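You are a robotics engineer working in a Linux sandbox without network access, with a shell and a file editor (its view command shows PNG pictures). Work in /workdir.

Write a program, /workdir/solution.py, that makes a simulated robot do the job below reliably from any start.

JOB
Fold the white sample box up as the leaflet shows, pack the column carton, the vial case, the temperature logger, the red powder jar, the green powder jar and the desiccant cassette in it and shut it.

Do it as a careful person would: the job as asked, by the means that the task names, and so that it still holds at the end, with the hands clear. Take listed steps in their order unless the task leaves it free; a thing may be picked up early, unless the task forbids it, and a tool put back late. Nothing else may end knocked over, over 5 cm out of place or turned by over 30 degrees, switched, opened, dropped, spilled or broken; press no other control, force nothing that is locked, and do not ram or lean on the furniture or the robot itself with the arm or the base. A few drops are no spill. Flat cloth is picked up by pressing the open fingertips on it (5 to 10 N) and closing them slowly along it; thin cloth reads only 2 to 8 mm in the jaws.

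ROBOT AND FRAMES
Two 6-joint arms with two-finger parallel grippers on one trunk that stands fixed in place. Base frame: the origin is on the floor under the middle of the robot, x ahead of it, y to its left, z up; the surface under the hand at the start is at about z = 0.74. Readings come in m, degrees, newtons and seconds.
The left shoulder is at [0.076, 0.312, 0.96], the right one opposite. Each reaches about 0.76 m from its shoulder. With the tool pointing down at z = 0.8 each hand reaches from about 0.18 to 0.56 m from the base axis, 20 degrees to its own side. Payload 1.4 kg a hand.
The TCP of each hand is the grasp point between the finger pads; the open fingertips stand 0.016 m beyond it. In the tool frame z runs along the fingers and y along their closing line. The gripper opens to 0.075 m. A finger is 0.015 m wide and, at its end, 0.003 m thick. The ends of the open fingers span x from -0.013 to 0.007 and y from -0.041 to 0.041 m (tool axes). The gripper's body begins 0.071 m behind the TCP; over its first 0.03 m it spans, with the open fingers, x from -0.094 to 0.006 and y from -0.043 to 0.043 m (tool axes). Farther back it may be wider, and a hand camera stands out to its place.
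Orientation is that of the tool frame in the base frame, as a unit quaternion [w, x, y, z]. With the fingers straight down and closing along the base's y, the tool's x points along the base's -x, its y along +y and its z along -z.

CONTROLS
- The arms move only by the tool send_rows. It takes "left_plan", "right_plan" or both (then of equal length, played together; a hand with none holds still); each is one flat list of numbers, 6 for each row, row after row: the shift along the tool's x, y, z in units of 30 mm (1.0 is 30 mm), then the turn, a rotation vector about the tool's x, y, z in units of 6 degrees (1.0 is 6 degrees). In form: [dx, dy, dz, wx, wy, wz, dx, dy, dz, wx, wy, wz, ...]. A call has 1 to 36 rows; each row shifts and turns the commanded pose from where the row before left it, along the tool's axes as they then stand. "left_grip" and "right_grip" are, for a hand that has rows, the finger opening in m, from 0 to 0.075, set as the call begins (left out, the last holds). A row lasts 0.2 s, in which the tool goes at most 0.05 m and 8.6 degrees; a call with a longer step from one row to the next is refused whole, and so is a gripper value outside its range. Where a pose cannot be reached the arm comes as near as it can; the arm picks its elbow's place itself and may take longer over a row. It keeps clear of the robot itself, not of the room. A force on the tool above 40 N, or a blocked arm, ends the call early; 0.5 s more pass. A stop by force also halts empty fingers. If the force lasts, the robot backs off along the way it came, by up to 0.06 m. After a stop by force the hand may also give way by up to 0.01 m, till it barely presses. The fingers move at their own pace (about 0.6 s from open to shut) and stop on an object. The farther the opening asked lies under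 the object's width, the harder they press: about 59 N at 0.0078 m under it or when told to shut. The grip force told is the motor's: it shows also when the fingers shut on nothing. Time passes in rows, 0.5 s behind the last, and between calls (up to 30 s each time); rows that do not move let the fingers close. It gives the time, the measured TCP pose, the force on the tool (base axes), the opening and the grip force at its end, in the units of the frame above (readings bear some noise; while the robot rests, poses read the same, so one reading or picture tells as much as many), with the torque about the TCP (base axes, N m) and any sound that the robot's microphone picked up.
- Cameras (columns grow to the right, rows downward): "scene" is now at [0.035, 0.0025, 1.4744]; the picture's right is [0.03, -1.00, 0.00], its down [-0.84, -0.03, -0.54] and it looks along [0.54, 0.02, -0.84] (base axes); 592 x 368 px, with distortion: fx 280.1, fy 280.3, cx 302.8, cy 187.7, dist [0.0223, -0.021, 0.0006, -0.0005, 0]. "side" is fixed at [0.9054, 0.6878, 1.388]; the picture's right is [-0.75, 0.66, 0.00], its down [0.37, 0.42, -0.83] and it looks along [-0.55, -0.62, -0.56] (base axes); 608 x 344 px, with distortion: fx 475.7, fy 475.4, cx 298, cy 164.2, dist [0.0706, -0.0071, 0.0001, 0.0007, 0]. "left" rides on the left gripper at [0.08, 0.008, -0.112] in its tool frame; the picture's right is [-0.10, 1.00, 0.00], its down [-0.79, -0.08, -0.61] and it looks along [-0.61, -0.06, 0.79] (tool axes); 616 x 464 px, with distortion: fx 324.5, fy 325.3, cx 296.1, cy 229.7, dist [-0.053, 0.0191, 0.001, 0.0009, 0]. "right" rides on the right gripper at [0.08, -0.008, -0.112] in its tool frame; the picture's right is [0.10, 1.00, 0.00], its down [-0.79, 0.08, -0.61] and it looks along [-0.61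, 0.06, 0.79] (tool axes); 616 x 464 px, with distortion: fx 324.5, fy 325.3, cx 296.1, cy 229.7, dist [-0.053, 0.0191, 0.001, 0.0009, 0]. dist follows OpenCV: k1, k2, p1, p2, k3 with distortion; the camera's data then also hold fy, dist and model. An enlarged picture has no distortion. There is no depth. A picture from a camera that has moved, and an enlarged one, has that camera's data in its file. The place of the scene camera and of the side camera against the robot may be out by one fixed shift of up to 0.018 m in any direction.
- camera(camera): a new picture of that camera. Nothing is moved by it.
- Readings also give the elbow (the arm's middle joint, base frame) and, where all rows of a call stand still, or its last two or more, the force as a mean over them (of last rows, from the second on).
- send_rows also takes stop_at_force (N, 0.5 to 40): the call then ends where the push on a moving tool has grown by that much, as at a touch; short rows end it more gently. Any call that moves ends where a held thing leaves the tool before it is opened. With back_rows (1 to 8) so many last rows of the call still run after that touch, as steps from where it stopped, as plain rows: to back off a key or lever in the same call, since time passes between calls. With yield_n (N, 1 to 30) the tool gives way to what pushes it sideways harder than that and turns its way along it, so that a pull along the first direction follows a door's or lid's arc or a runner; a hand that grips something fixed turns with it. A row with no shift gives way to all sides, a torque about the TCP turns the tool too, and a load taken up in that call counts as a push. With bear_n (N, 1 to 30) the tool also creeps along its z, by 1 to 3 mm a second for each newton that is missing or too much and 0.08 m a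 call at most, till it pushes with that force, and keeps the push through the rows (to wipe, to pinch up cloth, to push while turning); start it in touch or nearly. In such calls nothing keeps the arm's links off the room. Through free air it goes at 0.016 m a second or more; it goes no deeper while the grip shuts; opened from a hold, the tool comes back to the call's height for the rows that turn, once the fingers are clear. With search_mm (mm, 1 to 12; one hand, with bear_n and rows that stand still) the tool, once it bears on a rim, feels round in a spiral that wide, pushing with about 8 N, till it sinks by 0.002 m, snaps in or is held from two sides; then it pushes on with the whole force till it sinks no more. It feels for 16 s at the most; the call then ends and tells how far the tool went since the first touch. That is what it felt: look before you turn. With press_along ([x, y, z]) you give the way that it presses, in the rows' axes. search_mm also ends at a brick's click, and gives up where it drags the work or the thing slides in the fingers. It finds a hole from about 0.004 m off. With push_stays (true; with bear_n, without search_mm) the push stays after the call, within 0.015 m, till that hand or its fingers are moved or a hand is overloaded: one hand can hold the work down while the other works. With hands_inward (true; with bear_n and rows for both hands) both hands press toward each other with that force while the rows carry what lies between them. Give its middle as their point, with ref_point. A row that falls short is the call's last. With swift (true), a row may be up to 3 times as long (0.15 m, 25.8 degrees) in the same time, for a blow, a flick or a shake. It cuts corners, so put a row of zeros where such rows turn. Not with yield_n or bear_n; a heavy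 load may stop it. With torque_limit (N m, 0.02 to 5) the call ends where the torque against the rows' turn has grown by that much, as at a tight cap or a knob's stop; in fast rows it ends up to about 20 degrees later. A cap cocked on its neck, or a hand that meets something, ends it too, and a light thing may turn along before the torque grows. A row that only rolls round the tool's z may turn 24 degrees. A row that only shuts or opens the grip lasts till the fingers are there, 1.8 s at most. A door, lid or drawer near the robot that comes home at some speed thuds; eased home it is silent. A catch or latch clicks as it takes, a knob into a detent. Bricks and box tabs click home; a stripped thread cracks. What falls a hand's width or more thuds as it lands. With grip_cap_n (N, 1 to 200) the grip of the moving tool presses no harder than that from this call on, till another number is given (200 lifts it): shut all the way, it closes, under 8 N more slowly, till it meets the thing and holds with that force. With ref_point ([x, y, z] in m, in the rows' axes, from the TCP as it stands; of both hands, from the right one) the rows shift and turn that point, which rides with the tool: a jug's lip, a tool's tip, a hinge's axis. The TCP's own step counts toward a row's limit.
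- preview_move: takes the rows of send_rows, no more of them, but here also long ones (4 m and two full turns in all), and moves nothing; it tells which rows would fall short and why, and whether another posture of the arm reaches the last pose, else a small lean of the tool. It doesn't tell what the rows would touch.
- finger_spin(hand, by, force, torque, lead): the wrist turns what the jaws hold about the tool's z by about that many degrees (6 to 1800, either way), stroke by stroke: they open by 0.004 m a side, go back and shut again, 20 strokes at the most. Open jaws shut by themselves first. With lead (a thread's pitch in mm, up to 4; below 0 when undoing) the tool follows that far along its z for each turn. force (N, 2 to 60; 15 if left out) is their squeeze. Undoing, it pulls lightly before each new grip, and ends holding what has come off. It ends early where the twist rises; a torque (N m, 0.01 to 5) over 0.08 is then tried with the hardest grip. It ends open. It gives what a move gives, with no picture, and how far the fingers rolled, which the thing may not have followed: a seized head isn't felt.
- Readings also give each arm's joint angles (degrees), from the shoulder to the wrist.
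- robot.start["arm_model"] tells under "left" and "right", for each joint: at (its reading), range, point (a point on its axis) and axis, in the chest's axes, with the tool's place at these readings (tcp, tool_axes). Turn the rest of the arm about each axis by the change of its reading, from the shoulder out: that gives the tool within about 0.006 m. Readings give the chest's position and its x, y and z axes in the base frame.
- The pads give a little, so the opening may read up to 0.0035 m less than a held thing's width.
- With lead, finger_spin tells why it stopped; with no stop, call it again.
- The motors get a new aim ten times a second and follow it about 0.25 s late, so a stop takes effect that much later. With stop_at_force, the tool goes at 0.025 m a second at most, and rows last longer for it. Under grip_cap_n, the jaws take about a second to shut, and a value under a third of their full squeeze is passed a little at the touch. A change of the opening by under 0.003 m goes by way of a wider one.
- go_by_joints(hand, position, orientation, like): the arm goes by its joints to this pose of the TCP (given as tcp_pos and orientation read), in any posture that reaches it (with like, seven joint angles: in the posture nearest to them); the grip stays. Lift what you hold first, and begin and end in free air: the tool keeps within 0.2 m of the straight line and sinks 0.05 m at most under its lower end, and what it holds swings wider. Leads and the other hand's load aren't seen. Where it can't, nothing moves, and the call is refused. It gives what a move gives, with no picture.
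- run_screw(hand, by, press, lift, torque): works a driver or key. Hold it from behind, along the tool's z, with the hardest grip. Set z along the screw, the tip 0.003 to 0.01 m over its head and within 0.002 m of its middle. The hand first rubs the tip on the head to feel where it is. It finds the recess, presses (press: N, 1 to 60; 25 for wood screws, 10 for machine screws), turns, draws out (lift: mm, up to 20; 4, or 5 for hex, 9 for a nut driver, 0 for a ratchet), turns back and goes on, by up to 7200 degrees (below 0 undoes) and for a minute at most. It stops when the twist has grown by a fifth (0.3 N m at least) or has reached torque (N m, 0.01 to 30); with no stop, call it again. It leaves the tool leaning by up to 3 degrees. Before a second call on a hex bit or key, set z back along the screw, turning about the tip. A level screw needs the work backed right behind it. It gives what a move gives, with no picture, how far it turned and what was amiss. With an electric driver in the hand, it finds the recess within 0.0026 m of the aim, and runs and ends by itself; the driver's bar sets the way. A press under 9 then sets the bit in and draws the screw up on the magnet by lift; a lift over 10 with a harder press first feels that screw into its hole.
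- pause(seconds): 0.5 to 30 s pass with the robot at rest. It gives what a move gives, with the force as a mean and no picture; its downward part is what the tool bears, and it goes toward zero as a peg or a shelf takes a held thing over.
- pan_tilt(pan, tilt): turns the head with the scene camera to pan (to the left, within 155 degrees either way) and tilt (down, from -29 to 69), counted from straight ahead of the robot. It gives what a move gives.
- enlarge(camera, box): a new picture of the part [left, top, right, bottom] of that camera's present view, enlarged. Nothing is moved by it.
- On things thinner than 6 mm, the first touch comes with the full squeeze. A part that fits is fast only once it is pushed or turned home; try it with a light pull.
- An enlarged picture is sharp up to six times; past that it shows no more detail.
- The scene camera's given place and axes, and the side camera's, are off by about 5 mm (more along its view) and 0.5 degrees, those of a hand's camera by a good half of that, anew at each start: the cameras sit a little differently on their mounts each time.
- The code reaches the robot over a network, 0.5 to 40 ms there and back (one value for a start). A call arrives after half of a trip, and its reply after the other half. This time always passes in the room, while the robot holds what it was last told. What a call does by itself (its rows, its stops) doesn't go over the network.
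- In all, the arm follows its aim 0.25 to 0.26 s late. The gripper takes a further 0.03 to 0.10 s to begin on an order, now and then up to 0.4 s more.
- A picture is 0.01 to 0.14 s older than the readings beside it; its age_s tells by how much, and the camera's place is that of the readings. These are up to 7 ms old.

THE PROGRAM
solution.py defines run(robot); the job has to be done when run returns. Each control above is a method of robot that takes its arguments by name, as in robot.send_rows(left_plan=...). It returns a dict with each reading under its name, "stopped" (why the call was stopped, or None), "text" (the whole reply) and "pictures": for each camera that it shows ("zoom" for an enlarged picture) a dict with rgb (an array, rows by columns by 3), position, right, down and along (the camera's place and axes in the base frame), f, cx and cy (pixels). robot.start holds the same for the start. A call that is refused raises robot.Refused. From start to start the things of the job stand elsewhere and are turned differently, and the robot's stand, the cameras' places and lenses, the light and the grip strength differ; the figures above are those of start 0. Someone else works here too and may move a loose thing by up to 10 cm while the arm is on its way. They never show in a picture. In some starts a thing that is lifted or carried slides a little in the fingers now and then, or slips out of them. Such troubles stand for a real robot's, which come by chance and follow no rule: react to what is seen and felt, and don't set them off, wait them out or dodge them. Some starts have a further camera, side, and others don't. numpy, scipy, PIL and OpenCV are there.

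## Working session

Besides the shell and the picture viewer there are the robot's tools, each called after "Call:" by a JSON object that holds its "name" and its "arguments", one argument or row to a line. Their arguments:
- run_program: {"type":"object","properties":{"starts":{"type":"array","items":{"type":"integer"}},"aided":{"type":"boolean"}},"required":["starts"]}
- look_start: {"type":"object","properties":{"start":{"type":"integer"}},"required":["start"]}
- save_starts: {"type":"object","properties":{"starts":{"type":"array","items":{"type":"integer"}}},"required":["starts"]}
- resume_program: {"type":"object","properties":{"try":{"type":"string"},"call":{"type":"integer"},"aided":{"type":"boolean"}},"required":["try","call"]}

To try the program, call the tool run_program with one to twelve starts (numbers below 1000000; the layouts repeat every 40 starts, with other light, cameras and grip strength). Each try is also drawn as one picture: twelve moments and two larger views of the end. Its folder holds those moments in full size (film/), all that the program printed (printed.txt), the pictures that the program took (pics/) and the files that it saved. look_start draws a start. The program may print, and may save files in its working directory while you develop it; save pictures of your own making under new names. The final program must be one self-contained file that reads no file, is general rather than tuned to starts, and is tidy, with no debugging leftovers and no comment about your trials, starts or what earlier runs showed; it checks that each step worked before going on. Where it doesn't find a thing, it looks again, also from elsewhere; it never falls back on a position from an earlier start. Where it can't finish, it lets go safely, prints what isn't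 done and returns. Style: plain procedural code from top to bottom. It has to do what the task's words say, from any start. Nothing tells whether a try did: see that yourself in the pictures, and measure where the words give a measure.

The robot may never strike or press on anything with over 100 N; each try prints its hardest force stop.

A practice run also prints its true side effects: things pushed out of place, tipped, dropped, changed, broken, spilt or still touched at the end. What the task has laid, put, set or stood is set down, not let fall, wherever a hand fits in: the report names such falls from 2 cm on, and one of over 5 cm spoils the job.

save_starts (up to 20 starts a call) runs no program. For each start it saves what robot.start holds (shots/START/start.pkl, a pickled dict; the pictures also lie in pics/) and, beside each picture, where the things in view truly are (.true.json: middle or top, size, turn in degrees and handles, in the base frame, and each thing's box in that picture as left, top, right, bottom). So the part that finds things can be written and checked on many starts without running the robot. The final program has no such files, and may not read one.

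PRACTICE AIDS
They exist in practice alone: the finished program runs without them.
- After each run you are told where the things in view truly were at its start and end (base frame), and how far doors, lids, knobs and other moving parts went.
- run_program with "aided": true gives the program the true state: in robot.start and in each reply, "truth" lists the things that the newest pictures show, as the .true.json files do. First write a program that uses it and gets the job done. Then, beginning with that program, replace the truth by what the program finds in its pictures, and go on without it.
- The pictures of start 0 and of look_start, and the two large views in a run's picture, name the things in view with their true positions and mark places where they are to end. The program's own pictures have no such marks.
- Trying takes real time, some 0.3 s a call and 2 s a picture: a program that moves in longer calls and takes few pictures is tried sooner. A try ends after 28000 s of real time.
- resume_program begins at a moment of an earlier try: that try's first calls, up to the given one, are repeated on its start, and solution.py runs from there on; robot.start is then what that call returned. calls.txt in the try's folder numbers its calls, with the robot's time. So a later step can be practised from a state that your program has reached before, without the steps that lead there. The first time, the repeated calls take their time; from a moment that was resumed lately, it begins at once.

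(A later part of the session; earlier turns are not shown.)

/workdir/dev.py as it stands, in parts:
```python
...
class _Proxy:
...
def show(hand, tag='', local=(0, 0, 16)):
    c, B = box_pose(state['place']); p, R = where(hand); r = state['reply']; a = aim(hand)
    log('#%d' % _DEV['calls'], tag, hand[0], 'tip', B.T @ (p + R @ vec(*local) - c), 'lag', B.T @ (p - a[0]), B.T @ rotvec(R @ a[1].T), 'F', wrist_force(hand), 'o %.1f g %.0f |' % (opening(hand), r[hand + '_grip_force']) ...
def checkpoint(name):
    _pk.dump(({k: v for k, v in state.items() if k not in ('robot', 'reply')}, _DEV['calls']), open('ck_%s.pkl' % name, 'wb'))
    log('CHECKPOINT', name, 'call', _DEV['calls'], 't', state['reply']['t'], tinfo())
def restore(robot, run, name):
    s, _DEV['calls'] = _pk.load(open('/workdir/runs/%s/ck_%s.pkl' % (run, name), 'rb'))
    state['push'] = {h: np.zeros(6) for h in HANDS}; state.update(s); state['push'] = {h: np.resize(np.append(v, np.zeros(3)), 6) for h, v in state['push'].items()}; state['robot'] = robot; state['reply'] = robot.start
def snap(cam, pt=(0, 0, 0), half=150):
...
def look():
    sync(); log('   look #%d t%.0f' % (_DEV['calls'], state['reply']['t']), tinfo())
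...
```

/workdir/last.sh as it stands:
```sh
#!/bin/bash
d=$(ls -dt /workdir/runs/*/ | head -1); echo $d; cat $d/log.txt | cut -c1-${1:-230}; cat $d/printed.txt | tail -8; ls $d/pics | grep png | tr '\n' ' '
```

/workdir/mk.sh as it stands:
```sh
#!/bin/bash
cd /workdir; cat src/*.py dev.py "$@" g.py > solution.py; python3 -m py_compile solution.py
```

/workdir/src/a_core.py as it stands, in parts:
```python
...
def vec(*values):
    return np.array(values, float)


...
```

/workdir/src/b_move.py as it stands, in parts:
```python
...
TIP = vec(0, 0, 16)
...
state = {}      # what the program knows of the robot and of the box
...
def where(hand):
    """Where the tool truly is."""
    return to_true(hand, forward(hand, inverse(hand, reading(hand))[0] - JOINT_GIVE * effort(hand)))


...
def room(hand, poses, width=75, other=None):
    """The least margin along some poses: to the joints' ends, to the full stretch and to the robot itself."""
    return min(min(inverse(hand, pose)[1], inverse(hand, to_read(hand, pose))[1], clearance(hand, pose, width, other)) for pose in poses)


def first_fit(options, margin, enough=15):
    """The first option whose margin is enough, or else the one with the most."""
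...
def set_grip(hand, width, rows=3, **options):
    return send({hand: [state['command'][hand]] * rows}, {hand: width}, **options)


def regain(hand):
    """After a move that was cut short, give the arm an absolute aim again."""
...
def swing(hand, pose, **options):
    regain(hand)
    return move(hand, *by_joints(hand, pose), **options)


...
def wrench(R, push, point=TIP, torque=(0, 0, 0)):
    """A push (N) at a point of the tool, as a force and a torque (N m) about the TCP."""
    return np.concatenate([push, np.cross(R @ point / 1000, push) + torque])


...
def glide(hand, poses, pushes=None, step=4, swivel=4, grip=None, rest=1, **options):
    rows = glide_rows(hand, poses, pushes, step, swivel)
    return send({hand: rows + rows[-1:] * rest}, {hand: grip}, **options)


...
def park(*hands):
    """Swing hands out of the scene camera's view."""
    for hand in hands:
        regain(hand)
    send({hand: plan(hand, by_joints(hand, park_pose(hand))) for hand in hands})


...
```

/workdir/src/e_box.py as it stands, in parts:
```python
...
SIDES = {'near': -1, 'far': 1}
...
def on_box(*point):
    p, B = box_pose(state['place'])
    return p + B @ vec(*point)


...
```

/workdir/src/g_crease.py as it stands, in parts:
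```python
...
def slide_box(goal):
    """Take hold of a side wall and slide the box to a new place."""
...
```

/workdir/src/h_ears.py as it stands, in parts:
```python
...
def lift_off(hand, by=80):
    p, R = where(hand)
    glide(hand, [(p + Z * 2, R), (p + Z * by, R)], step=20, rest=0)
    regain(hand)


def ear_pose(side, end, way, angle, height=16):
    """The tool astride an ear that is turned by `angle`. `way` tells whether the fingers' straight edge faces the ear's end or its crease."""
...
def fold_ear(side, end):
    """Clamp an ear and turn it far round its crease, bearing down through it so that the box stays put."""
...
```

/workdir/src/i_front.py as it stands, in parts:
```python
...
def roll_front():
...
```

```bash
cd /workdir; cat src/g_crease.py src/h_ears.py src/i_front.py dev.py g.py e19.py e17.py e5.py
```

```text
# ---------------------------------------------------------------- creasing a flap with one hand
# One finger pins the card behind the crease, the other catches the flap's edge; the hand rolls and closes.

WIDTH = {'near wall': 48.5, 'far wall': 48.5, 'near wing': 39.2, 'far wing': 39.2, 'lid flap': 43.0, 'inner wall': 45.3}


def flap_angle(name):
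    return state['angles'][name] + (state['angles']['wall top'] if name == 'inner wall' else 0)


def crease_at(name, side, along):
    _, point, out, _ = PANELS[name]
    out = box_axes() @ out
    axis = np.cross(out, Z)
    return dict(hinge=on_box(point[0], point[1], CARD) + axis * along, out=out, axis=axis, side=side, width=WIDTH[name],
                angle=flap_angle(name), upright=np.array([np.cross(side * out, -Z), side * out, -Z]).T)


def bite_pose(crease, pin, width, roll, lift=0):
    """The pose with one fingertip `pin` mm behind the crease."""
    R = turn(crease['axis'] * roll) @ crease['upright']
    return crease['hinge'] - crease['out'] * pin + Z * lift - R @ vec(-3, -crease['side'] * width / 2, 16), R


def best_crease(name):
    """The place along a crease, and the way round of the hand, that leave the arm room."""
    steps = (5, 60, -2), (15, 55, 36), (45, 75, 0), (25, 8, 32), (20, 75, 0, 80)
    return first_fit([crease_at(name, side, along) for along in (0, -20, 20, -35, 35) for side in (1, -1)],
                     lambda crease: room('right', [bite_pose(crease, *step) for step in steps]), 20)


def bite_now(crease):
    """The present distance of the pin behind the crease, the opening and the roll."""
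    p, R = where('right')
    width = opening('right')
    pin = (crease['hinge'] - p - R @ vec(0, -crease['side'] * width / 2, 16)) @ crease['out']
    return pin, width, atan2(R[:, 2] @ crease['out'], -R[2, 2])


def bear(crease, steps, press, inward=0.28, share=1, **options):
    """Go through (pin, opening, roll) steps while the pin bears down, as hard as the soft arm allows.
    `inward` is the push away from the flap and `share` the load on the pin, both as parts of the whole."""
    poses, loads = [bite_pose(crease, *step) for step in steps], []
    twist = 20 if crease['out'] @ unit(crease['hinge'] - ARM_BASE['right']) > 0.3 else 24
    for pose, step in zip(poses, steps):
        load = wrench(pose[1], -Z - crease['out'] * inward, vec(0, -crease['side'] * (step[1] / 2 + 1.5) * share, 16))
        lag = difference(pose, loaded('right', pose, load * 20))
        loads.append(load * min(press, 20 * 118 / norm(lag[:3]), 20 * twist / norm(lag[3:])))
    return glide('right', poses, loads, **{'rest': 0, 'swivel': 3, **options})


def straddle(crease, pin):
    """Set the open jaws down astride the flap."""
    regain('right')
    high = 15 + crease['width'] * sin(min(crease['angle'], 90))
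    above = bite_pose(crease, pin, 75, -2, max(high, 70))
    if norm(aim('right')[0] - above[0]) > 60 and not swing('right', above, grip=75, grip_cap_n=200):
        return False
    return (glide('right', [bite_pose(crease, pin, 75, -2, lift) for lift in (high, 7)], step=15, swivel=7, grip=75, grip_cap_n=200, rest=0)
            and bear(crease, [(pin, 75, -2)], 6, 0, 0, step=3))


def roll_up(crease, rolls, press):
    """Roll about the pin with the flap's edge held in the jaws."""
    def span(pin, roll):
        rise = crease['width'] * sin(crease['angle']) + pin * sin(roll)
        return pin * cos(roll) + np.sqrt(max(crease['width'] ** 2 - rise ** 2, 0))

    for start, end in zip(rolls[:-1], rolls[1:]):
        pin, width, _ = bite_now(crease)
        steps = [(pin, max(width + span(pin, roll) - span(pin, start), 3), roll) for roll in np.linspace(start, end, 4)[1:]]
        if not bear(crease, steps, press, rest=1):
            return False
        trace(crease, 'roll')
    return True


def draw_over(crease, roll, press, last, squeeze, dwell):
    """Close the rolled jaws step by step, so that the free finger draws the flap over."""
    for _ in range(5):
        pin, width, _ = bite_now(crease)
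        if width < last + 4:
            break
        goal = max(width - 18, last)
        if not bear(crease, [(pin, goal, roll)], press, rest=1 if goal > last else dwell, grip=goal, grip_cap_n=squeeze):
            return
        trace(crease, 'draw')
        if opening('right') > width - 3:
            break


def let_go(crease):
    pin, width, roll = bite_now(crease)
    if width < 60 and not state['lost']['right']:
        bear(crease, [(pin, 75, roll)], 10, 0, step=9, grip=75, grip_cap_n=200)
        trace(crease, 'open')
    glide('right', [bite_pose(crease, pin, 75, roll, 3), bite_pose(crease, pin, 75, roll * 0.6, 25), bite_pose(crease, min(pin, 25), 75, 0, 80)],
          step=14, swivel=7, grip=75, grip_cap_n=200, rest=0)
    regain('right')


def lift_flap(crease):
    """Raise a flap that lies flat."""
    pin = 68 - crease['width'] * cos(crease['angle'])
    if straddle(crease, pin) and bear(crease, [(pin, 68, -2)], 6, 0, 0, grip=0, grip_cap_n=5, rest=3):
        pin, width, _ = bite_now(crease)
        if bear(crease, [(pin, width, -2.5)], 24, share=0.5) and set_grip('right', 0, rows=2, grip_cap_n=16):
            trace(crease, 'firm')
            roll_up(crease, (-2, 16, 34), 24)


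def tip_flap(crease):
    """Turn a partly raised flap over."""
    pin = 69 - crease['width'] * cos(crease['angle']) - 1.3 * sin(crease['angle'])
    if (straddle(crease, pin) and bear(crease, [(pin, 75, -2)], 22, share=0.8)
            and bear(crease, [(pin, 67, -2)], 22, share=0.8, grip=0, grip_cap_n=12, rest=2) and roll_up(crease, (-2, 15, 30), 22)):
        draw_over(crease, 30, 22, 14, 13, 1)


def overbend_flap(crease):
    """Bend a standing flap far over, so that it springs back to upright."""
    pin = min(69 - crease['width'] * cos(crease['angle']) - 1.3 * sin(crease['angle']), crease['width'] + 3)
    if straddle(crease, pin) and bear(crease, [(pin, 75, -2), (pin, 75, 26)], 14, 0, swivel=6):
        draw_over(crease, 26, 20, 20, 14, 10)


def crease_flap(name, least):
    """Work a flap until it stands at `least` degrees or more by itself."""
    for _ in range(9):
        if flap_angle(name) >= least:
            return
        crease = best_crease(name)
        trace(crease, '-- ' + name)
        (lift_flap if crease['angle'] < 13 else tip_flap if crease['angle'] < 55 else overbend_flap)(crease)
        let_go(crease)
        look()
    if flap_angle(name) < least:
        raise Trouble('the %s would not stay up' % name)


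# ---------------------------------------------------------------- moving the box by a wall

def wall_pose(name, side, height, place):
    """The tool astride a side wall, its fingertips `height` mm up the wall."""
    p, R = panel_pose(name, place)
    _, point, out, _ = PANELS[name]
    up, inward = R @ out, R @ Z
    axes = np.array([np.cross(side * inward, -up), side * inward, -up]).T
    return p + R @ point + up * height - axes @ TIP, axes


def slide_box(goal):
    """Take hold of a side wall and slide the box to a new place."""
    places = [state['place'] + (goal - state['place']) * t for t in np.linspace(0, 1, 5)]
    grips = [(side + ' wall', way) for side in SIDES if state['angles'][side + ' wall'] > 60 for way in (1, -1)]
    grip = first_fit(grips, lambda grip: room('right', [wall_pose(*grip, height, place) for place in places for height in (18, 90)], 40))
    if swing('right', wall_pose(*grip, 90, places[0]), grip=40, grip_cap_n=200) and arrive('right', wall_pose(*grip, 18, places[0]), step=20):
        set_grip('right', 0, grip_cap_n=25)
        glide('right', [wall_pose(*grip, 18, place) for place in places[1:]], step=10, swivel=3)
        set_grip('right', 40, rows=2, grip_cap_n=200)
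    p, R = aim('right')
    move('right', (p - R[:, 2] * 75, R))
    regain('right')
    look()


def drag_box(by):
    """Slide the box a little way with the fingertips pressed on its bottom."""
    R = turn(Z * atan2(*(on_box(0, 0, 0) - ARM_BASE['right'])[1::-1])) @ DOWN
    start = on_box(0, 0, CARD) - by / 2 - R @ TIP
    if (swing('right', (start + Z * 60, R), grip=75, grip_cap_n=200)
            and glide('right', [(start + Z * 8, R), (start, R)], [np.zeros(3), -Z * 5], step=12)):
        glide('right', [(start + by * t, R) for t in (0.1, 1.1)], -Z * 5 + unit(by) * 2, step=6)
    p, R = where('right')
    glide('right', [(p + Z * 3, R), (p + Z * 70, R)], step=20, rest=0)
    regain('right')
    look()


# ---------------------------------------------------------------- holding the blank down, and the ears

def radial_pose(hand, point, lean):
    """The fingertips at a point, the tool's top leaning toward the arm's base."""
    R = turn(Z * atan2(*(point - ARM_BASE[hand])[1::-1])) @ turn(-Y * lean) @ DOWN
    return point - R @ vec(3, 0, 16), R


def hold_down(hand, point, press, least=0):
    """Press the open fingertips on the card and keep them there."""
    lean = first_fit(range(least, 36, 7), lambda lean: room(hand, [radial_pose(hand, point + Z * up, lean) for up in (0, 75)], 50))
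    on = radial_pose(hand, point, lean)
    return (swing(hand, (on[0] + Z * 75, on[1]), grip=50, grip_cap_n=200)
            and glide(hand, [(on[0] + Z * 8, on[1]), on, on], [np.zeros(3), np.zeros(3), -Z * press], step=12))


def lift_off(hand, by=80):
    p, R = where(hand)
    glide(hand, [(p + Z * 2, R), (p + Z * by, R)], step=20, rest=0)
    regain(hand)


def ear_pose(side, end, way, angle, height=16):
    """The tool astride an ear that is turned by `angle`. `way` tells whether the fingers' straight edge faces the ear's end or its crease."""
    name = '%s %s ear' % (side, end)
    p, R = panel_pose(name, angles={name: angle, side + ' wall': 85})
    out, up = PANELS[name][2], X * SIDES[side]
    axes = R @ np.array([way * out, np.cross(-up, way * out), -up]).T
    return p + R @ (up * (101.5 + height) + out * (83.1 + 37.5 + way * 12.5) + Z * CARD / 2) - axes @ TIP, axes


def fold_ear(side, end):
    """Clamp an ear and turn it far round its crease, bearing down through it so that the box stays put."""
    start = state['angles']['%s %s ear' % (side, end)]
    way = first_fit((1, -1), lambda way: room('right', [ear_pose(side, end, way, angle) for angle in (start, 70, 145)], 10))
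    foot = on_box(SIDES[side] * 101.5, 15 if end == 'front' else -15, 0)

    def turn_to(angles, press, **options):
        poses = [ear_pose(side, end, way, angle) for angle in angles]
        return glide('right', poses, [wrench(R, -Z * press, R.T @ (foot - p)) for p, R in poses], step=10, swivel=7.5, **options)

    if (swing('right', ear_pose(side, end, way, start, 85), grip=40, grip_cap_n=200)
            and glide('right', [ear_pose(side, end, way, start)], step=15, rest=0) and set_grip('right', 0, rows=4, grip_cap_n=55)):
        turn_to([start], 7); show('right', 'grip')
        for part in ((15, 30, 45), (60, 75, 90), (105, 120, 132, 145)):
            turn_to(part, 7); show('right', 'turn')
        set_grip('right', None, rows=6)
        turn_to((125, 105, 85), 5, rest=0); show('right', 'back')
    p, R = where('right')
    glide('right', [(p, R), (p, R), (p - R[:, 2] * 65, R)], step=12, grip=25, grip_cap_n=200, rest=0)
    regain('right')


def stand_by():
    """Draw the right hand back over the lid, out of the left one's way."""
    swing('right', radial_pose('right', vec(330, state['place'][1] - 150, TABLE + 130), 0))


# ---------------------------------------------------------------- the front wall and its hem

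def hem_pose(y, z, roll, width, lean):
    """The left tool across the front wall, with the corner of its inner fingertip at (y, z) in the box frame."""
    R = box_axes() @ turn(-X * roll) @ turn(-Y * lean) @ DOWN
    return on_box(-10, y, z) - R @ vec(6, -width / 2, 16), R


def hem_steps():
    """(y, z, roll, opening, push along y, push along z) for raising the front wall and rolling the inner wall in."""
    steps = [(170, 5, 45, 0, -1, 0), (152, 5, 45, 0, -4, 1)]
    for angle in range(15, 91, 15):
        steps.append((86.6 + 64 * cos(angle), 2.5 + 64 * sin(angle), min(45, 75 - angle / 2), 0, -6.5 * sin(max(angle, 35)), 6 * cos(angle)))
    for angle, roll, width in ((62, 28, 0), (45, 25, 20), (25, 22, 44), (5, 18, 42), (-15, 12, 38), (-35, 6, 32), (-55, 0, 24), (-75, 0, 14)):
        steps.append((84 - 33 * cos(angle), 50 + 33 * sin(angle), roll, width, min(-10 * sin(angle), -3), -10 * cos(angle)))
    return steps


def hold_bottom():
    R = box_axes() @ turn(X * 18) @ DOWN
    on = on_box(10, -30, CARD) - R @ TIP, R
    return (swing('right', (on[0] + Z * 80, R), grip=0, grip_cap_n=20)
            and glide('right', [(on[0] + Z * 8, R), on, on], [np.zeros(3), np.zeros(3), -Z * 21 + box_axes() @ Y * 2], step=12))


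def roll_front():
    steps = hem_steps()
    if not hold_bottom():
        return
    show('right', 'hold')
    leans = [first_fit(range(0, 41, 4), lambda lean: room('left', [hem_pose(*step[:4], lean)], step[3]), 20) for step in steps]
    leans = np.linspace(leans[0], max(leans), len(steps)).clip(np.maximum.accumulate(leans))
    log('leans', leans, [round(room('left', [hem_pose(*step[:4], lean)], step[3])) for step, lean in zip(steps, leans)])
    if not (swing('left', hem_pose(200, 70, 45, 0, leans[0]), grip=0, grip_cap_n=30) and arrive('left', hem_pose(195, 5, 45, 0, leans[0]), step=15)):
        return
    learnt = np.zeros(3)
    for (y, z, roll, width, *push), lean in zip(steps, leans):
        pose, push, finger = hem_pose(y, z, roll, width, lean), box_axes() @ vec(0, *push), vec(6, -width / 2, 16)
        for _ in range(2):
            if not glide('left', [pose], wrench(pose[1], push + learnt, finger), step=6, grip=width):
                return
            miss = difference(pose, where('left'))[:3]
            learnt = learnt + 0.7 * (exerted('left', finger) - push - learnt)
            learnt *= min(1, 7 / norm(learnt))
            hemlog(y, z, push + learnt)
            if norm(miss) < 6:
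                break
    snap('side', (0, 60, 30), 150)
    glide('left', [hem_pose(78.5, 16, 0, 9.4, leans[-1])], box_axes() @ vec(0, -2, -5), grip=0, grip_cap_n=50, rest=6); hemlog(78.5, 16, push)
    snap('side', (0, 60, 30), 150)
    p, R = where('left')
    glide('left', [(p, R), (p, R), (p + Z * 70, R)], grip=40, step=12)


# ================================================================ DEV ONLY
import pickle as _pk, time as _tm, os as _os, glob as _gl
np.set_printoptions(suppress=True, linewidth=200, precision=1)
_LOG = open('log.txt', 'w')
def log(*a):
    _LOG.write(' '.join(str(x) for x in a) + '\n'); _LOG.flush()
_SHORT = {'right side': 'nS', 'left side': 'fS', 'right front ear': 'nFE', 'left front ear': 'fFE', 'right back ear': 'nBE', 'left back ear': 'fBE', 'front wall': 'F', 'wall top': 'T', 'inner wall': 'I', 'back wall': 'B', 'lid': 'L', 'right lid wing': 'nW', 'left lid wing': 'fW', 'lid flap': 'LF'}
_DEV = dict(calls=0, truth=[], pics=0)
class _Proxy:
    def __init__(self, robot):
        self._r = robot; self.start = robot.start; self.Refused = robot.Refused
        _DEV['truth'] = robot.start.get('truth') or []
    def __getattr__(self, name):
        f = getattr(self._r, name)
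        def g(**kw):
            try: r = f(**kw)
            except self.Refused as e:
                log('  REFUSED', name, e); raise
            finally: _DEV['calls'] += 1
            if r.get('truth'): _DEV['truth'] = r['truth']
            if name in ('send_rows', 'go_by_joints'):
                extra = [l for l in r['text'].split('\n') if not l.startswith(('stop', 't:', 'left_', 'right_', 'chest', 'head', 'left joints', 'right joints'))]
                if extra: log('  #%d TEXT' % _DEV['calls'], extra)
                if r['stopped']: log('  #%d STOP' % _DEV['calls'], r['stopped'][11:70], 'of', len(kw.get('right_plan') or kw.get('left_plan') or []) // 6)
            return r
        return g
def true_place():
    for t in _DEV['truth']:
        if t['name'] == 'white sample box':
            return vec(t['centre'][0] * 1000, t['centre'][1] * 1000, (t['yaw']) % 360 - 180)
def true_angles():
    known = state.setdefault('_angles', {k: 0.0 for k in _SHORT.values()})
    known.update({_SHORT[t['name'][17:]]: t['now'] for t in _DEV['truth'] if 'now' in t and t['name'][17:] in _SHORT})
    return known
def tinfo():
    seen = [_SHORT.get(t['name'][17:]) for t in _DEV['truth']]
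    out = ' '.join(('%s=%.0f' if kv[0] in seen else '%s~%.0f') % kv for kv in true_angles().items() if abs(kv[1]) > 0.6)
    for t in _DEV['truth']:
        if t['name'] == 'white sample box': out += ' box %s' % true_place() + (' tilt %s' % t['tilt'] if t['tilt'] else '')
    return out
def show(hand, tag='', local=(0, 0, 16)):
    c, B = box_pose(state['place']); p, R = where(hand); r = state['reply']; a = aim(hand)
    log('#%d' % _DEV['calls'], tag, hand[0], 'tip', B.T @ (p + R @ vec(*local) - c), 'lag', B.T @ (p - a[0]), B.T @ rotvec(R @ a[1].T), 'F', wrist_force(hand), 'o %.1f g %.0f |' % (opening(hand), r[hand + '_grip_force']), tinfo())
def checkpoint(name):
    _pk.dump(({k: v for k, v in state.items() if k not in ('robot', 'reply')}, _DEV['calls']), open('ck_%s.pkl' % name, 'wb'))
    log('CHECKPOINT', name, 'call', _DEV['calls'], 't', state['reply']['t'], tinfo())
def restore(robot, run, name):
    s, _DEV['calls'] = _pk.load(open('/workdir/runs/%s/ck_%s.pkl' % (run, name), 'rb'))
    state['push'] = {h: np.zeros(6) for h in HANDS}; state.update(s); state['push'] = {h: np.resize(np.append(v, np.zeros(3)), 6) for h, v in state['push'].items()}; state['robot'] = robot; state['reply'] = robot.start
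def snap(cam, pt=(0, 0, 0), half=150):
    c, B = box_pose(state['place']); P = c + B @ vec(*pt)
    if cam in HANDS: return state['robot'].camera(camera=cam)
    pts = P + np.array([[x, y, z] for x in (-1, 1) for y in (-1, 1) for z in (-0.3, 0.3)]) * half
    if cam == 'scene': return scene_view(pts)
    v = state['side']; q = project(v, pts); H, W = v['gray'].shape
    lo, hi = q.min(0), q.max(0); hw = min(max(hi[0] - lo[0], (hi[1] - lo[1]) * W / H) / 2 * 0.8, W / 2); hh = hw * H / W
    m = np.clip((lo + hi) / 2, (hw, hh), (W - hw, H - hh))
    return state['robot'].enlarge(camera='side', box=[int(m[0] - hw), int(m[1] - hh), int(m[0] + hw), int(m[1] + hh)])
def at(pt, R, local=(0, 0, 16)):
    c, B = box_pose(state['place']); R = B @ R
    return c + B @ vec(*pt) - R @ vec(*local), R
def tool(spin, lean=0, toward=0):
    """box-frame orientation: spin about z, then top of the tool leans `lean` deg toward azimuth `toward`"""
    return turn(vec(-sin(toward), cos(toward), 0) * lean) @ turn(Z * spin) @ DOWN
def margin(hand, pose): return inverse(hand, to_read(hand, pose))[1]
def bx(v): return box_pose(state['place'])[1] @ vec(*v)
def tip(hand, local=(0, 0, 16)):
    c, B = box_pose(state['place']); p, R = where(hand); return B.T @ (p + R @ vec(*local) - c)
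def wrist_force(hand):
    """sideways force that the tips exert, from the lag of the soft wrist joints (box axes)"""
    q = inverse(hand, reading(hand))[0]; dq = inverse(hand, state['command'][hand])[0] - q
    (p, R), pts, ax = chain(hand, q)
    J = np.cross(ax, (p + R @ Z * 16 - pts) / 1000); w = 1 / (np.radians(JOINT_LAG) * JOINT_STIFFNESS + 0.02)
    F = np.linalg.lstsq(J * w[:, None], np.radians(dq) * JOINT_STIFFNESS * w, rcond=None)[0]
    return box_pose(state['place'])[1].T @ F
_LONG = dict(nS='near wall', fS='far wall', nFE='near front ear', fFE='far front ear', nBE='near back ear', fBE='far back ear', F='front wall', T='wall top', I='inner wall', B='back wall', L='lid', nW='near wing', fW='far wing', LF='lid flap')
def sync():
    if true_place() is not None: state['place'] = true_place() + (0, 0.7, 0.3)
    state['angles'] = {_LONG[k]: v for k, v in true_angles().items()}
def _unused(): pass
def look():
    sync(); log('   look #%d t%.0f' % (_DEV['calls'], state['reply']['t']), tinfo())
_DEV['trace'] = True
def trace(crease, tag):
    if not _DEV['trace'] and tag[0] != '-': return
    pin, w, roll = bite_now(crease); F = bx(wrist_force('right'))
    moving = {k: v for k, v in true_angles().items() if abs(v - state['angles'][_LONG[k]]) > 3}
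    log('#%d' % _DEV['calls'], tag, 'd%.0f o%.0f r%.0f N%.0f f%.0f g%.0f' % (pin, w, roll, -F[2], norm(force('right')), state['reply']['right_grip_force']), 'lag%.0f' % norm(state['command']['right'][0] - reading('right')[0]), ' '.join('%s=%.0f' % kv for kv in moving.items()), '' if true_place() is None else 'b%.0f' % ((true_place() - state['place'])[:2] @ crease['out'][:2]))
def guarded(f):
    def run(robot):
        try: f(robot)
        except Exception as e:
            import traceback; log(traceback.format_exc()[-700:])
    return run
def hemlog(y, z, push):
    w = opening('left'); t = tip('left', (6, -w / 2, 16)); A = true_angles()
    log('#%d' % _DEV['calls'], 'goal %.0f,%.0f' % (y, z), 'at', t.round(), 'F', (box_axes().T @ exerted('left')).round(), 'o%.0f g%.0f' % (w, state['reply']['left_grip_force']), ' '.join('%s=%.0f' % (k, A[k]) for k in ('F', 'T', 'I', 'nS', 'fS', 'nFE', 'fFE')), (true_place() - state['place']).round() if true_place() is not None else '')
run = guarded(run)
def run(robot):
    robot = _Proxy(robot); restore(robot, '034_start17', 'walls'); look()
    crease_flap('inner wall', 18); slide_box(vec(385, -210, 5))
    for side, end in (('near', 'front'), ('near', 'back'), ('far', 'back'), ('far', 'front')):
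        fold_ear(side, end); look()
    checkpoint('ears')
    if min(v for k, v in state['angles'].items() if 'ear' in k) < 60: return
    roll_front(); lift_off('right'); look(); checkpoint('front')
    park('left', 'right'); snap('scene', (0, -30, 20), 170)
def run(robot):
    robot = _Proxy(robot); restore(robot, '030_start17', 'slid'); look()
    crease_flap('far wall', 74); checkpoint('far')
    crease_flap('far wing', 74); checkpoint('farwing')
def run(robot):
    robot = _Proxy(robot); begin(robot)
    if 'side' in robot.start['pictures']:
        pic = robot.start['pictures']['side']; state['side'] = make_view(pic, given_pose(pic))
    t0 = _tm.process_time()
    park('left', 'right')
    place = find_blank(); log('coarse', place, true_place(), _tm.process_time() - t0)
    views = survey(place)
    place, sightings = calibrate(views, place); log(len(views), len(sightings), _tm.process_time() - t0)
    place, res = adjust(sightings, place); log('fine', place, true_place(), res, _tm.process_time() - t0)
    for h in HANDS: log(h, np.round(state['offsets'][h], 2).tolist(), state['mount_error'][h], state['base_error'][h])
    view = scene_view(blank_corners(place))
    rough, share = match_blank(view, place, (36, 36), place[2] + np.arange(-8, 9, 2), 3)
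    seen, info, count = sight_blank(view, rough)
    state['scene_error'] = difference(view['given'], compose(box_pose(place), seen)); log('scene', share, count, state['scene_error'])
    state['place'] = place
    scene_view()
    state['reply'] = robot.pause(seconds=0.5)
    checkpoint('cal')
```

Call:
{"name": "resume_program", "arguments": {
  "try": "034_start17",
  "call": 135,
  "aided": true
}}

```text
start 17: the program ran to its end; ended at 380 s after 69 calls; force stops 0; side effects: none; picture: runs/036_start17/film.png
truly, at the start (base frame, m): white sample box middle [0.433, -0.177, 0.741], turned 175.0 degrees; column carton middle [0.537, 0.143, 0.754], turned -93.0 degrees; white sample box inside top [0.433, -0.178, 0.743], turned 175.0 degrees; vial case middle [0.471, 0.191, 0.754], turned -102.0 degrees; temperature logger middle [0.462, 0.098, 0.752], turned -16.0 degrees; red powder jar middle [0.4, 0.206, 0.754], turned -96.0 degrees; green powder jar middle [0.39, 0.107, 0.754], turned -96.0 degrees; desiccant cassette middle [0.338, 0.162, 0.753], turned -101.0 degrees; steel sample tray middle [0.437, 0.152, 0.746], turned -96.0 degrees; white sample box right front ear middle [0.317, -0.054, 0.741], turned to -0.0 degrees (shut 90.0, open 0.0); white sample box right side middle [0.307, -0.166, 0.741], turned to 0.0 degrees (shut 90.0, open 0.0); white sample box inner wall middle [0.446, -0.012, 0.741], turned to -0.0 degrees (shut 90.0, open 0.0); white sample box wall top middle [0.444, -0.039, 0.741], turned to -0.0 degrees (shut 90.0, open 0.0); white sample box front wall middle [0.442, -0.066, 0.741], turned to -0.0 degrees (shut 90.0, open 0.0); white sample box right back ear middle [0.299, -0.276, 0.741],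 turned to 0.0 degrees (shut 90.0, open 0.0); white sample box back wall middle [0.424, -0.287, 0.741], turned to -0.0 degrees (shut 90.0, open 0.0)
truly, at the end (base frame, m): white sample box middle [0.403, -0.186, 0.741], turned 170.0 degrees; column carton middle [0.537, 0.143, 0.754], turned -93.0 degrees; white sample box inside top [0.402, -0.188, 0.743], turned 170.0 degrees; vial case middle [0.471, 0.191, 0.754], turned -102.0 degrees; temperature logger middle [0.462, 0.098, 0.752], turned -16.0 degrees; red powder jar middle [0.4, 0.206, 0.754], turned -96.0 degrees; green powder jar middle [0.39, 0.107, 0.754], turned -96.0 degrees; desiccant cassette middle [0.338, 0.162, 0.753], turned -101.0 degrees; white sample box left front ear middle [0.529, -0.095, 0.765], turned to 0.2 degrees (shut 90.0, open 0.0); white sample box inner wall middle [0.432, -0.028, 0.755], turned to 31.2 degrees (shut 90.0, open 0.0); white sample box left side middle [0.509, -0.206, 0.765], turned to 75.2 degrees (shut 90.0, open 0.0); white sample box wall top middle [0.428, -0.05, 0.742], turned to 2.0 degrees (shut 90.0, open 0.0); white sample box front wall middle [0.423, -0.077, 0.742], turned to 0.2 degrees (shut 90.0, open 0.0); white sample box right front ear middle [0.343, -0.085, 0.77], turned to 78.4 degrees (shut 90.0, open 0.0); box leaflet middle [0.77, -0.16, 0.873], turned -105.0 degrees; white sample box left back ear middle [0.468, -0.292, 0.771], turned to 70.4 degrees (shut 90.0, open 0.0)
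truly, parts that move: white sample box right front ear turns from 90 (shut) to 0 (open) degrees: -0 at the start, -0.1 to 142.7 on the way, 78.4 at the end; white sample box right side turns from 90 (shut) to 0 (open) degrees: 0 at the start, 0 to 85.7 on the way, 80.6 at the end; white sample box inner wall turns from 90 (shut) to 0 (open) degrees: -0 at the start, -0.2 to 64.5 on the way, 31.2 at the end; white sample box wall top turns from 90 (shut) to 0 (open) degrees: -0 at the start, -0.1 to 12.2 on the way, 2 at the end; white sample box front wall turns from 90 (shut) to 0 (open) degrees: -0 at the start, -0.3 to 0.3 on the way, 0.2 at the end; white sample box right back ear turns from 90 (shut) to 0 (open) degrees: 0 at the start, 0 to 143.5 on the way, 79 at the end; white sample box back wall turns from 90 (shut) to 0 (open) degrees: -0 at the start, -0.4 to 0.4 on the way, 0 at the end; white sample box lid turns from 90 (shut) to 0 (open) degrees: 0 at the start, -0.3 to 0 on the way, -0 at the end
```

```bash
cd /workdir; ./last.sh 190
```

```text
/workdir/runs/036_start17/
   look #135 t247 nS=79 fS~74 nBE=1 box [ 385. -220.    0.]
#135 -- inner wall d310 o40 r-0 N0 f2 g0 lag3  b-1
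#141 firm d22 o65 r-2 N25 f26 g13 lag83  b0
#142 roll d22 o63 r16 N18 f26 g14 lag92 T=12 I=12 b0
#143 roll d20 o41 r33 N20 f24 g0 lag96 I=8 b0
#144 open d16 o74 r34 N10 f10 g0 lag31 I=8 b0
   look #145 t264 nS=79 fS=74 nBE~1 T=1 I=8 box [ 385. -219.    0.]
#145 -- inner wall d21 o75 r-0 N2 f1 g0 lag4  b-1
#150 firm d18 o58 r-3 N24 f26 g14 lag84  b-2
#151 roll d17 o55 r16 N19 f24 g11 lag96 T=9 I=24 b-2
#152 roll d14 o46 r35 N20 f24 g13 lag102 T=9 I=41 b-8
#153 open d11 o74 r36 N10 f10 g0 lag32 I=15 b-9
   look #154 t278 nS=79 fS=74 nBE~1 T=2 I=15 box [ 386. -227.    0.]
#154 -- inner wall d7 o75 r-0 N2 f3 g0 lag3  b-1
#159 roll d29 o65 r15 N16 f23 g10 lag81 T=9 I=35 b0
#160 roll d26 o54 r31 N19 f24 g9 lag91 T=7 I=62 b-1
#161 draw d25 o53 r32 N22 f27 g9 lag105 T=6 I=64 b-1
#162 open d22 o74 r33 N11 f10 g0 lag29 I=31 b-3
   look #163 t294 nS=79 fS=74 nBE~1 T=2 I=31 box [ 387. -229.    0.]
   look #171 t308 nS=79 fS~74 nBE=1 T=2 I=31 box [ 389. -214.    4.]
#175 grip r tip [-105.2  106.2   16.7] lag [  4.6 -13.2  11.9] [-4.2 -1.7  0.2] F [  1.    2.8 -12.7] o 2.1 g 52 | nS=85 fS=74 nBE=1 T=2 I=31 box [ 387. -214.    4.]
#176 turn r tip [-88.8  99.2  18.1] lag [ -4.8 -14.1  10.2] [-3.6  0.2  1. ] F [ 0.9  2.7 -8.5] o 2.1 g 52 | nS=85 fS=74 nFE=43 nBE=1 T=2 I=31 box [ 386. -215.    3.]
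#177 turn r tip [-82.3  83.1  18.7] lag [-5.4 -6.2  5.6] [-1.8  1.4  0.9] F [ 1.4  2.1 -5.8] o 2.1 g 52 | nS=85 fS=74 nFE=88 nBE=1 T=2 I=31 box [ 386. -215.    3.]
#178 turn r tip [-90.7  63.8  17.5] lag [4.7 2.5 4.8] [ 0.3 -0.3  1.2] F [ 0.9  1.2 -5. ] o 2.1 g 52 | nS=86 fS~74 nFE=143 nBE=1 T=2 I=31 box [ 386. -215.    3.]
#180 back r tip [-82.2  85.2  18.6] lag [-5.9 -4.7  6.8] [-0.6  1.5 -0.5] F [ 1.1  1.6 -7. ] o 2.1 g 52 | nS=86 fS=74 nFE=84 nBE=1 T=2 I=31 box [ 386. -216.    3.]
   look #181 t331 nS=81 fS=74 nFE=79 nBE=1 T=2 I=31 box [ 386. -216.    3.]
#185 grip r tip [-103.2 -108.5   15.5] lag [ 8.4 11.8  5.7] [ 4.7 -1.7  0.1] F [  1.3  -1.5 -12.8] o 2.1 g 52 | nS=85 fS~74 nFE=79 nBE=1 T~2 I~31 box [ 386. -215.    3.]
#186 turn r tip [ -87.  -101.8   16.6] lag [-0.3 11.9  6.8] [ 4.  -0.4 -0.8] F [  0.9  -1.9 -10.4] o 2.1 g 52 | nS=85 fS=74 nFE=79 nBE=44 T~2 I~31 box [ 385. -215.    4.]
#187 turn r tip [-79.6 -85.2  17.3] lag [-1.8  6.1  5.8] [ 2.4  0.6 -0.7] F [ 1.2 -1.5 -7.8] o 2.1 g 52 | nS=86 fS=74 nFE=79 nBE=89 T~2 I~31 box [ 385. -215.    4.]
#188 turn r tip [-89.  -64.8  17. ] lag [6.7 1.2 3.2] [ 0.9 -0.8 -1.2] F [ 0.4 -0.1 -1.4] o 2.1 g 53 | nS=85 fS~74 nFE=79 nBE=144 T~2 I~31 box [ 385. -215.    4.]
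#190 back r tip [-79.8 -87.6  17.3] lag [-2.1  3.1  4.1] [0.9 0.5 0.7] F [ 0.9 -0.7 -4.9] o 2.1 g 52 | nS=86 fS=74 nFE=79 nBE=85 T~2 I~31 box [ 385. -215.    4.]
   look #191 t352 nS=81 fS=74 nFE=79 nBE=79 T~2 I~31 box [ 385. -215.    4.]
#195 grip r tip [ 100.4 -134.7   13.7] lag [ 5.5  4.  13.1] [ 2.1 -1.5 -0. ] F [ 0.5 -1.  -1.5] o 2.1 g 52 | nS~81 fS=84 nFE~79 nBE=79 fBE=-1 T~2 I~31 box [ 384. -214.    3.]
#196 turn r tip [  65.7 -120.2   16.9] lag [ 8.5  3.5 11.6] [ 1.7 -1.4 -0. ] F [ 0.2 -1.1 -4. ] o 2.1 g 52 | nS=81 fS=84 nFE~79 nBE=79 fBE=44 T~2 I~31 box [ 384. -214.    3.]
#197 turn r tip [ 50.9 -86.1  18.2] lag [ 8.6  1.8 12.3] [ 1.6 -1.4  0. ] F [-0.5 -0.3 -6.6] o 2.1 g 52 | nS=81 fS=85 nFE~79 nBE=79 fBE=88 T~2 I~31 box [ 384. -214.    3.]
#198 turn r tip [ 67.9 -42.   17.5] lag [ 4.6  4.4 20.6] [ 2.9 -1.1  1.4] F [ 0.2  0.5 -9.6] o 2.2 g 52 | nS~81 fS=83 nFE~79 nBE=79 fBE=128 T~2 I~31 box [ 402. -186.  -11.]
#200 back r tip [ 51.3 -86.1  18.6] lag [5.8 8.5 7.5] [ 2.4 -1.1 -0.5] F [-0.4 -1.7 -3.9] o 2.2 g 52 | nS=81 fS=84 nFE~79 nBE=79 fBE=71 T~2 I~31 box [ 403. -186.  -10.]
   look #201 t374 nS=81 fS=75 nFE~79 nBE=79 fBE=70 T~2 I~31 box [ 403. -186.  -10.]
  #202 TEXT ['right hand out of reach, approached as far as the arm can: row 16 (row 16: joint 6 at its end (1 is at the shoulder); short by 0.005 m and 2.0 degrees)']
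   look #204 t380 nS~81 fS=75 nFE=78 nBE~79 fBE=70 T=2 I=31 box [ 403. -186.  -10.]
CHECKPOINT ears call 204 t 380.4 nS~81 fS=75 nFE=78 nBE~79 fBE=70 T=2 I=31 box [ 403. -186.  -10.]ls: cannot access '/workdir/runs/036_start17//pics': No such file or directory
```

View /workdir/runs/036_start17/film.png

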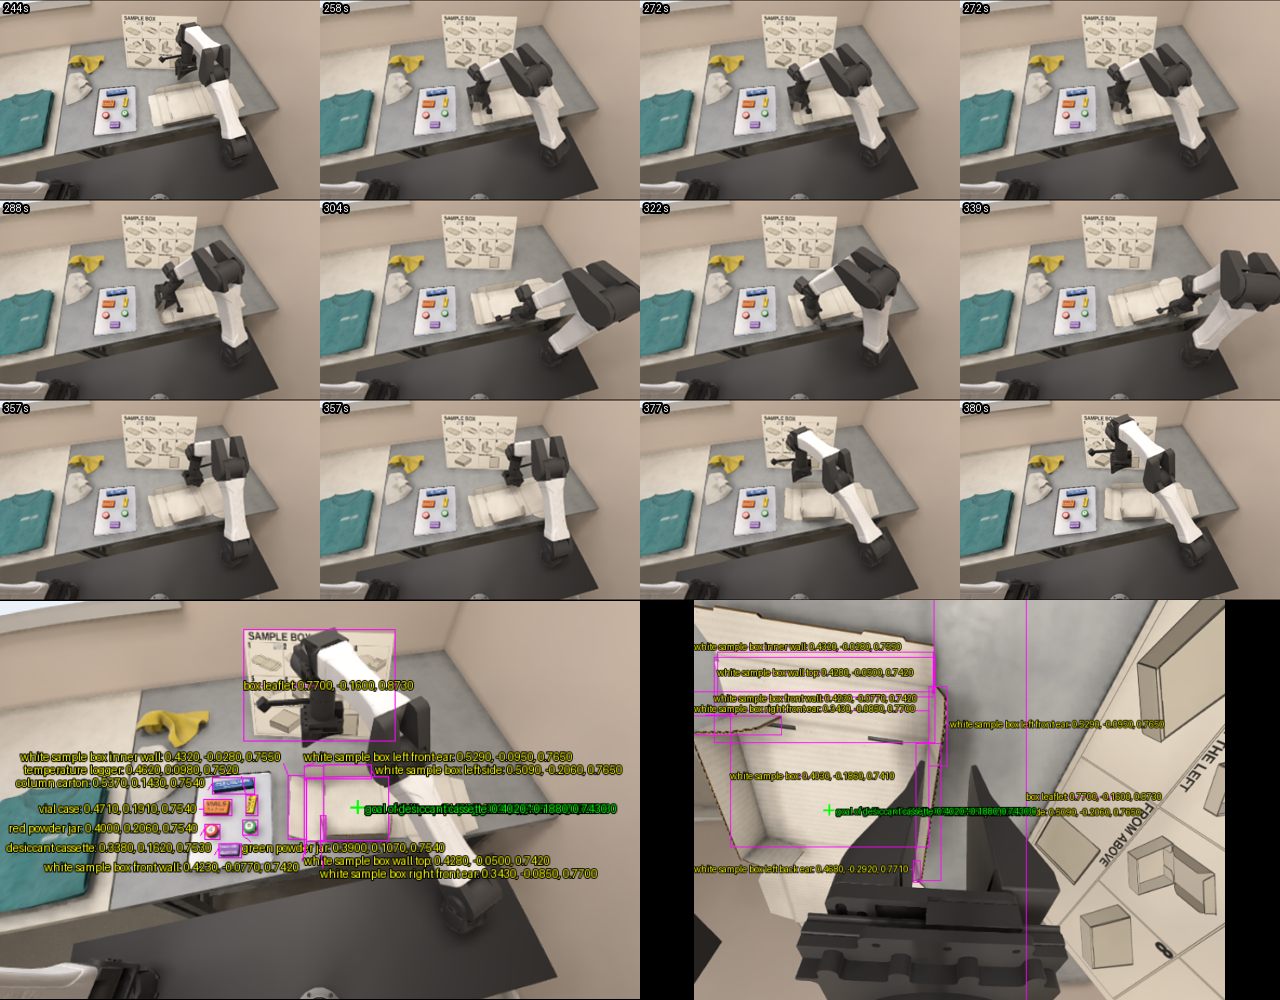

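```bash
cd /workdir
python3 - <<'E'
import re
s=open('src/h_ears.py').read()
a=s.index('def fold_ear'); b=s.index('def stand_by')
s=s[:a]+'''def fold_ear(side, end):
    """Clamp an ear and turn it far round its crease, bearing down through it so that the box stays put."""
    start = state['angles']['%s %s ear' % (side, end)]
    last = {1: 128, -1: 142}
    foot = on_box(SIDES[side] * 101.5, 15 if end == 'front' else -15, 0)

    def first_pose(way, lead, height):
        p, R = ear_pose(side, end, way, start, height)
        ahead = ear_pose(side, end, way, start + lead, height)[1]
        return p + (R - ahead) @ TIP, ahead

    def turn_to(angles, press, **options):
        poses = [ear_pose(side, end, way, angle) for angle in angles]
        return glide('right', poses, [wrench(R, -Z * press, R.T @ (foot - p)) for p, R in poses], step=10, swivel=7.5, **options)

    way, lead = first_fit([(way, lead) for lead in (0, 10, 20, 30) for way in (-1, 1)], lambda option: room(
        'right', [first_pose(*option, 85), ear_pose(side, end, option[0], 70), ear_pose(side, end, option[0], last[option[0]])], 10), 6)
    if (swing('right', first_pose(way, lead, 85), grip=40, grip_cap_n=200)
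            and glide('right', [first_pose(way, lead, 16)], step=15, rest=0) and set_grip('right', 0, rows=4, grip_cap_n=55)):
        turn_to([start + lead], 7); show('right', 'grip %d %d' % (way, lead))
        turn_to(np.linspace(start + lead, last[way], 10)[1:], 7, rest=7); show('right', 'turn')
        turn_to((115, 100, 85), 5, rest=0); show('right', 'back')
    p, R = where('right')
    glide('right', [(p, R), (p, R), (p - R[:, 2] * 65, R)], step=12, grip=25, grip_cap_n=200, rest=0)
    regain('right')


'''+s[b:]
open('src/h_ears.py','w').write(s)
E
cat > e21.py <<'E'
def run(robot):
    robot = _Proxy(robot); restore(robot, '036_start17', 'ears'); look()
    slide_box(vec(385, -190, 0))
    fold_ear('far', 'front'); look()
    checkpoint('ears')
    if min(v for k, v in state['angles'].items() if 'ear' in k) < 60: return
    roll_front(); lift_off('right'); look(); checkpoint('front')
    park('left', 'right'); snap('scene', (0, -30, 20), 170)
E
./mk.sh e21.py
```

```text
(no output)
```

Call:
{"name": "resume_program", "arguments": {
  "try": "036_start17",
  "call": 204,
  "aided": true
}}

```text
start 17: the program ran to its end; ended at 417 s after 16 calls; force stops 0; side effects: none; picture: runs/037_start17/film.png
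truly, at the start (base frame, m): white sample box middle [0.433, -0.177, 0.741], turned 175.0 degrees; column carton middle [0.537, 0.143, 0.754], turned -93.0 degrees; white sample box inside top [0.433, -0.178, 0.743], turned 175.0 degrees; vial case middle [0.471, 0.191, 0.754], turned -102.0 degrees; temperature logger middle [0.462, 0.098, 0.752], turned -16.0 degrees; red powder jar middle [0.4, 0.206, 0.754], turned -96.0 degrees; green powder jar middle [0.39, 0.107, 0.754], turned -96.0 degrees; desiccant cassette middle [0.338, 0.162, 0.753], turned -101.0 degrees; steel sample tray middle [0.437, 0.152, 0.746], turned -96.0 degrees; white sample box right front ear middle [0.317, -0.054, 0.741], turned to -0.0 degrees (shut 90.0, open 0.0); white sample box right side middle [0.307, -0.166, 0.741], turned to 0.0 degrees (shut 90.0, open 0.0); white sample box inner wall middle [0.446, -0.012, 0.741], turned to -0.0 degrees (shut 90.0, open 0.0); white sample box wall top middle [0.444, -0.039, 0.741], turned to -0.0 degrees (shut 90.0, open 0.0); white sample box front wall middle [0.442, -0.066, 0.741], turned to -0.0 degrees (shut 90.0, open 0.0); white sample box right back ear middle [0.299, -0.276, 0.741], turned to 0.0 degrees (shut 90.0, open 0.0); white sample box back wall middle [0.424, -0.287, 0.741], turned to -0.0 degrees (shut 90.0, open 0.0)
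truly, at the end (base frame, m): white sample box middle [0.387, -0.195, 0.741], turned -180.0 degrees; column carton middle [0.537, 0.143, 0.754], turned -93.0 degrees; white sample box inside top [0.387, -0.196, 0.743], turned -180.0 degrees; vial case middle [0.471, 0.191, 0.754], turned -102.0 degrees; temperature logger middle [0.462, 0.098, 0.752], turned -16.0 degrees; red powder jar middle [0.4, 0.206, 0.754], turned -96.0 degrees; green powder jar middle [0.39, 0.107, 0.754], turned -96.0 degrees; desiccant cassette middle [0.338, 0.162, 0.753], turned -101.0 degrees; white sample box left front ear middle [0.469, -0.1, 0.773], turned to 67.8 degrees (shut 90.0, open 0.0); white sample box front wall middle [0.386, -0.084, 0.742], turned to 0.2 degrees (shut 90.0, open 0.0); white sample box wall top middle [0.386, -0.056, 0.742], turned to 1.9 degrees (shut 90.0, open 0.0); white sample box inner wall middle [0.385, -0.033, 0.755], turned to 31.2 degrees (shut 90.0, open 0.0); white sample box left side middle [0.496, -0.194, 0.765], turned to 72.4 degrees (shut 90.0, open 0.0); white sample box right front ear middle [0.309, -0.106, 0.77], turned to 78.3 degrees (shut 90.0, open 0.0); white sample box left back ear middle [0.472, -0.286, 0.772], turned to 70.3 degrees (shut 90.0, open 0.0); white sample box right side middle [0.281, -0.195, 0.765], turned to 80.4 degrees (shut 90.0, open 0.0)
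truly, parts that move: white sample box right front ear turns from 90 (shut) to 0 (open) degrees: -0 at the start, -0.1 to 142.7 on the way, 78.3 at the end; white sample box right side turns from 90 (shut) to 0 (open) degrees: 0 at the start, 0 to 85.7 on the way, 80.4 at the end; white sample box inner wall turns from 90 (shut) to 0 (open) degrees: -0 at the start, -0.2 to 64.5 on the way, 31.2 at the end; white sample box wall top turns from 90 (shut) to 0 (open) degrees: -0 at the start, -0.1 to 12.2 on the way, 1.9 at the end; white sample box front wall turns from 90 (shut) to 0 (open) degrees: -0 at the start, -0.3 to 0.3 on the way, 0.2 at the end; white sample box right back ear turns from 90 (shut) to 0 (open) degrees: 0 at the start, 0 to 143.5 on the way, 79 at the end; white sample box back wall turns from 90 (shut) to 0 (open) degrees: -0 at the start, -0.4 to 0.4 on the way, -0.1 at the end; white sample box lid turns from 90 (shut) to 0 (open) degrees: 0 at the start, -0.3 to 0 on the way, -0 at the end
```

```bash
cd /workdir; ./last.sh 190
```

```text
/workdir/runs/037_start17/
   look #204 t380 nS~81 fS=75 nFE=78 nBE~79 fBE=70 T=2 I=31 box [ 403. -186.  -10.]
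   look #213 t397 nS=81 fS~75 nFE=78 nBE=79 fBE=70 T=2 I=31 box [ 382. -193.    0.]
#217 grip 1 10 r tip [ 98.7 133.4  15.8] lag [11.3 -3.6 15.9] [-1.  -2.3  0.1] F [ 0.2  2.2 -3.4] o 2.1 g 52 | nS~81 fS=86 nFE=78 fFE=10 nBE~79 fBE=70 T=2 I=31 box [ 386. -194.    0.]
#218 turn r tip [67.6 53.  17.3] lag [10.  -0.8 15.6] [-0.9 -2.8 -0.7] F [-0.8  0.5 -5.2] o 2.1 g 52 | nS=80 fS=86 nFE=78 fFE=127 nBE~79 fBE=70 T=2 I=31 box [ 387. -194.    1.]
#219 back r tip [57.1 88.9 19.2] lag [ 9.5 -3.8 11.3] [-0.5 -2.3  0. ] F [-1.   1.4 -3. ] o 2.1 g 52 | nS=80 fS=86 nFE=78 fFE=84 nBE~79 fBE=70 T=2 I=31 box [ 387. -194.    1.]
   look #220 t417 nS=80 fS=72 nFE=78 fFE=68 nBE~79 fBE=70 T=2 I=31 box [ 387. -195.    0.]
CHECKPOINT ears call 220 t 416.9 nS=80 fS=72 nFE=78 fFE=68 nBE~79 fBE=70 T=2 I=31 box [ 387. -195.    0.]ls: cannot access '/workdir/runs/037_start17//pics': No such file or directory
```

```bash
cd /workdir; cat > e21.py <<'E'
def run(robot):
    robot = _Proxy(robot); restore(robot, '037_start17', 'ears'); look()
    roll_front(); lift_off('right'); look(); checkpoint('front')
    park('left', 'right'); snap('scene', (0, -30, 20), 170)
E
./mk.sh e21.py
```

```text
(no output)
```

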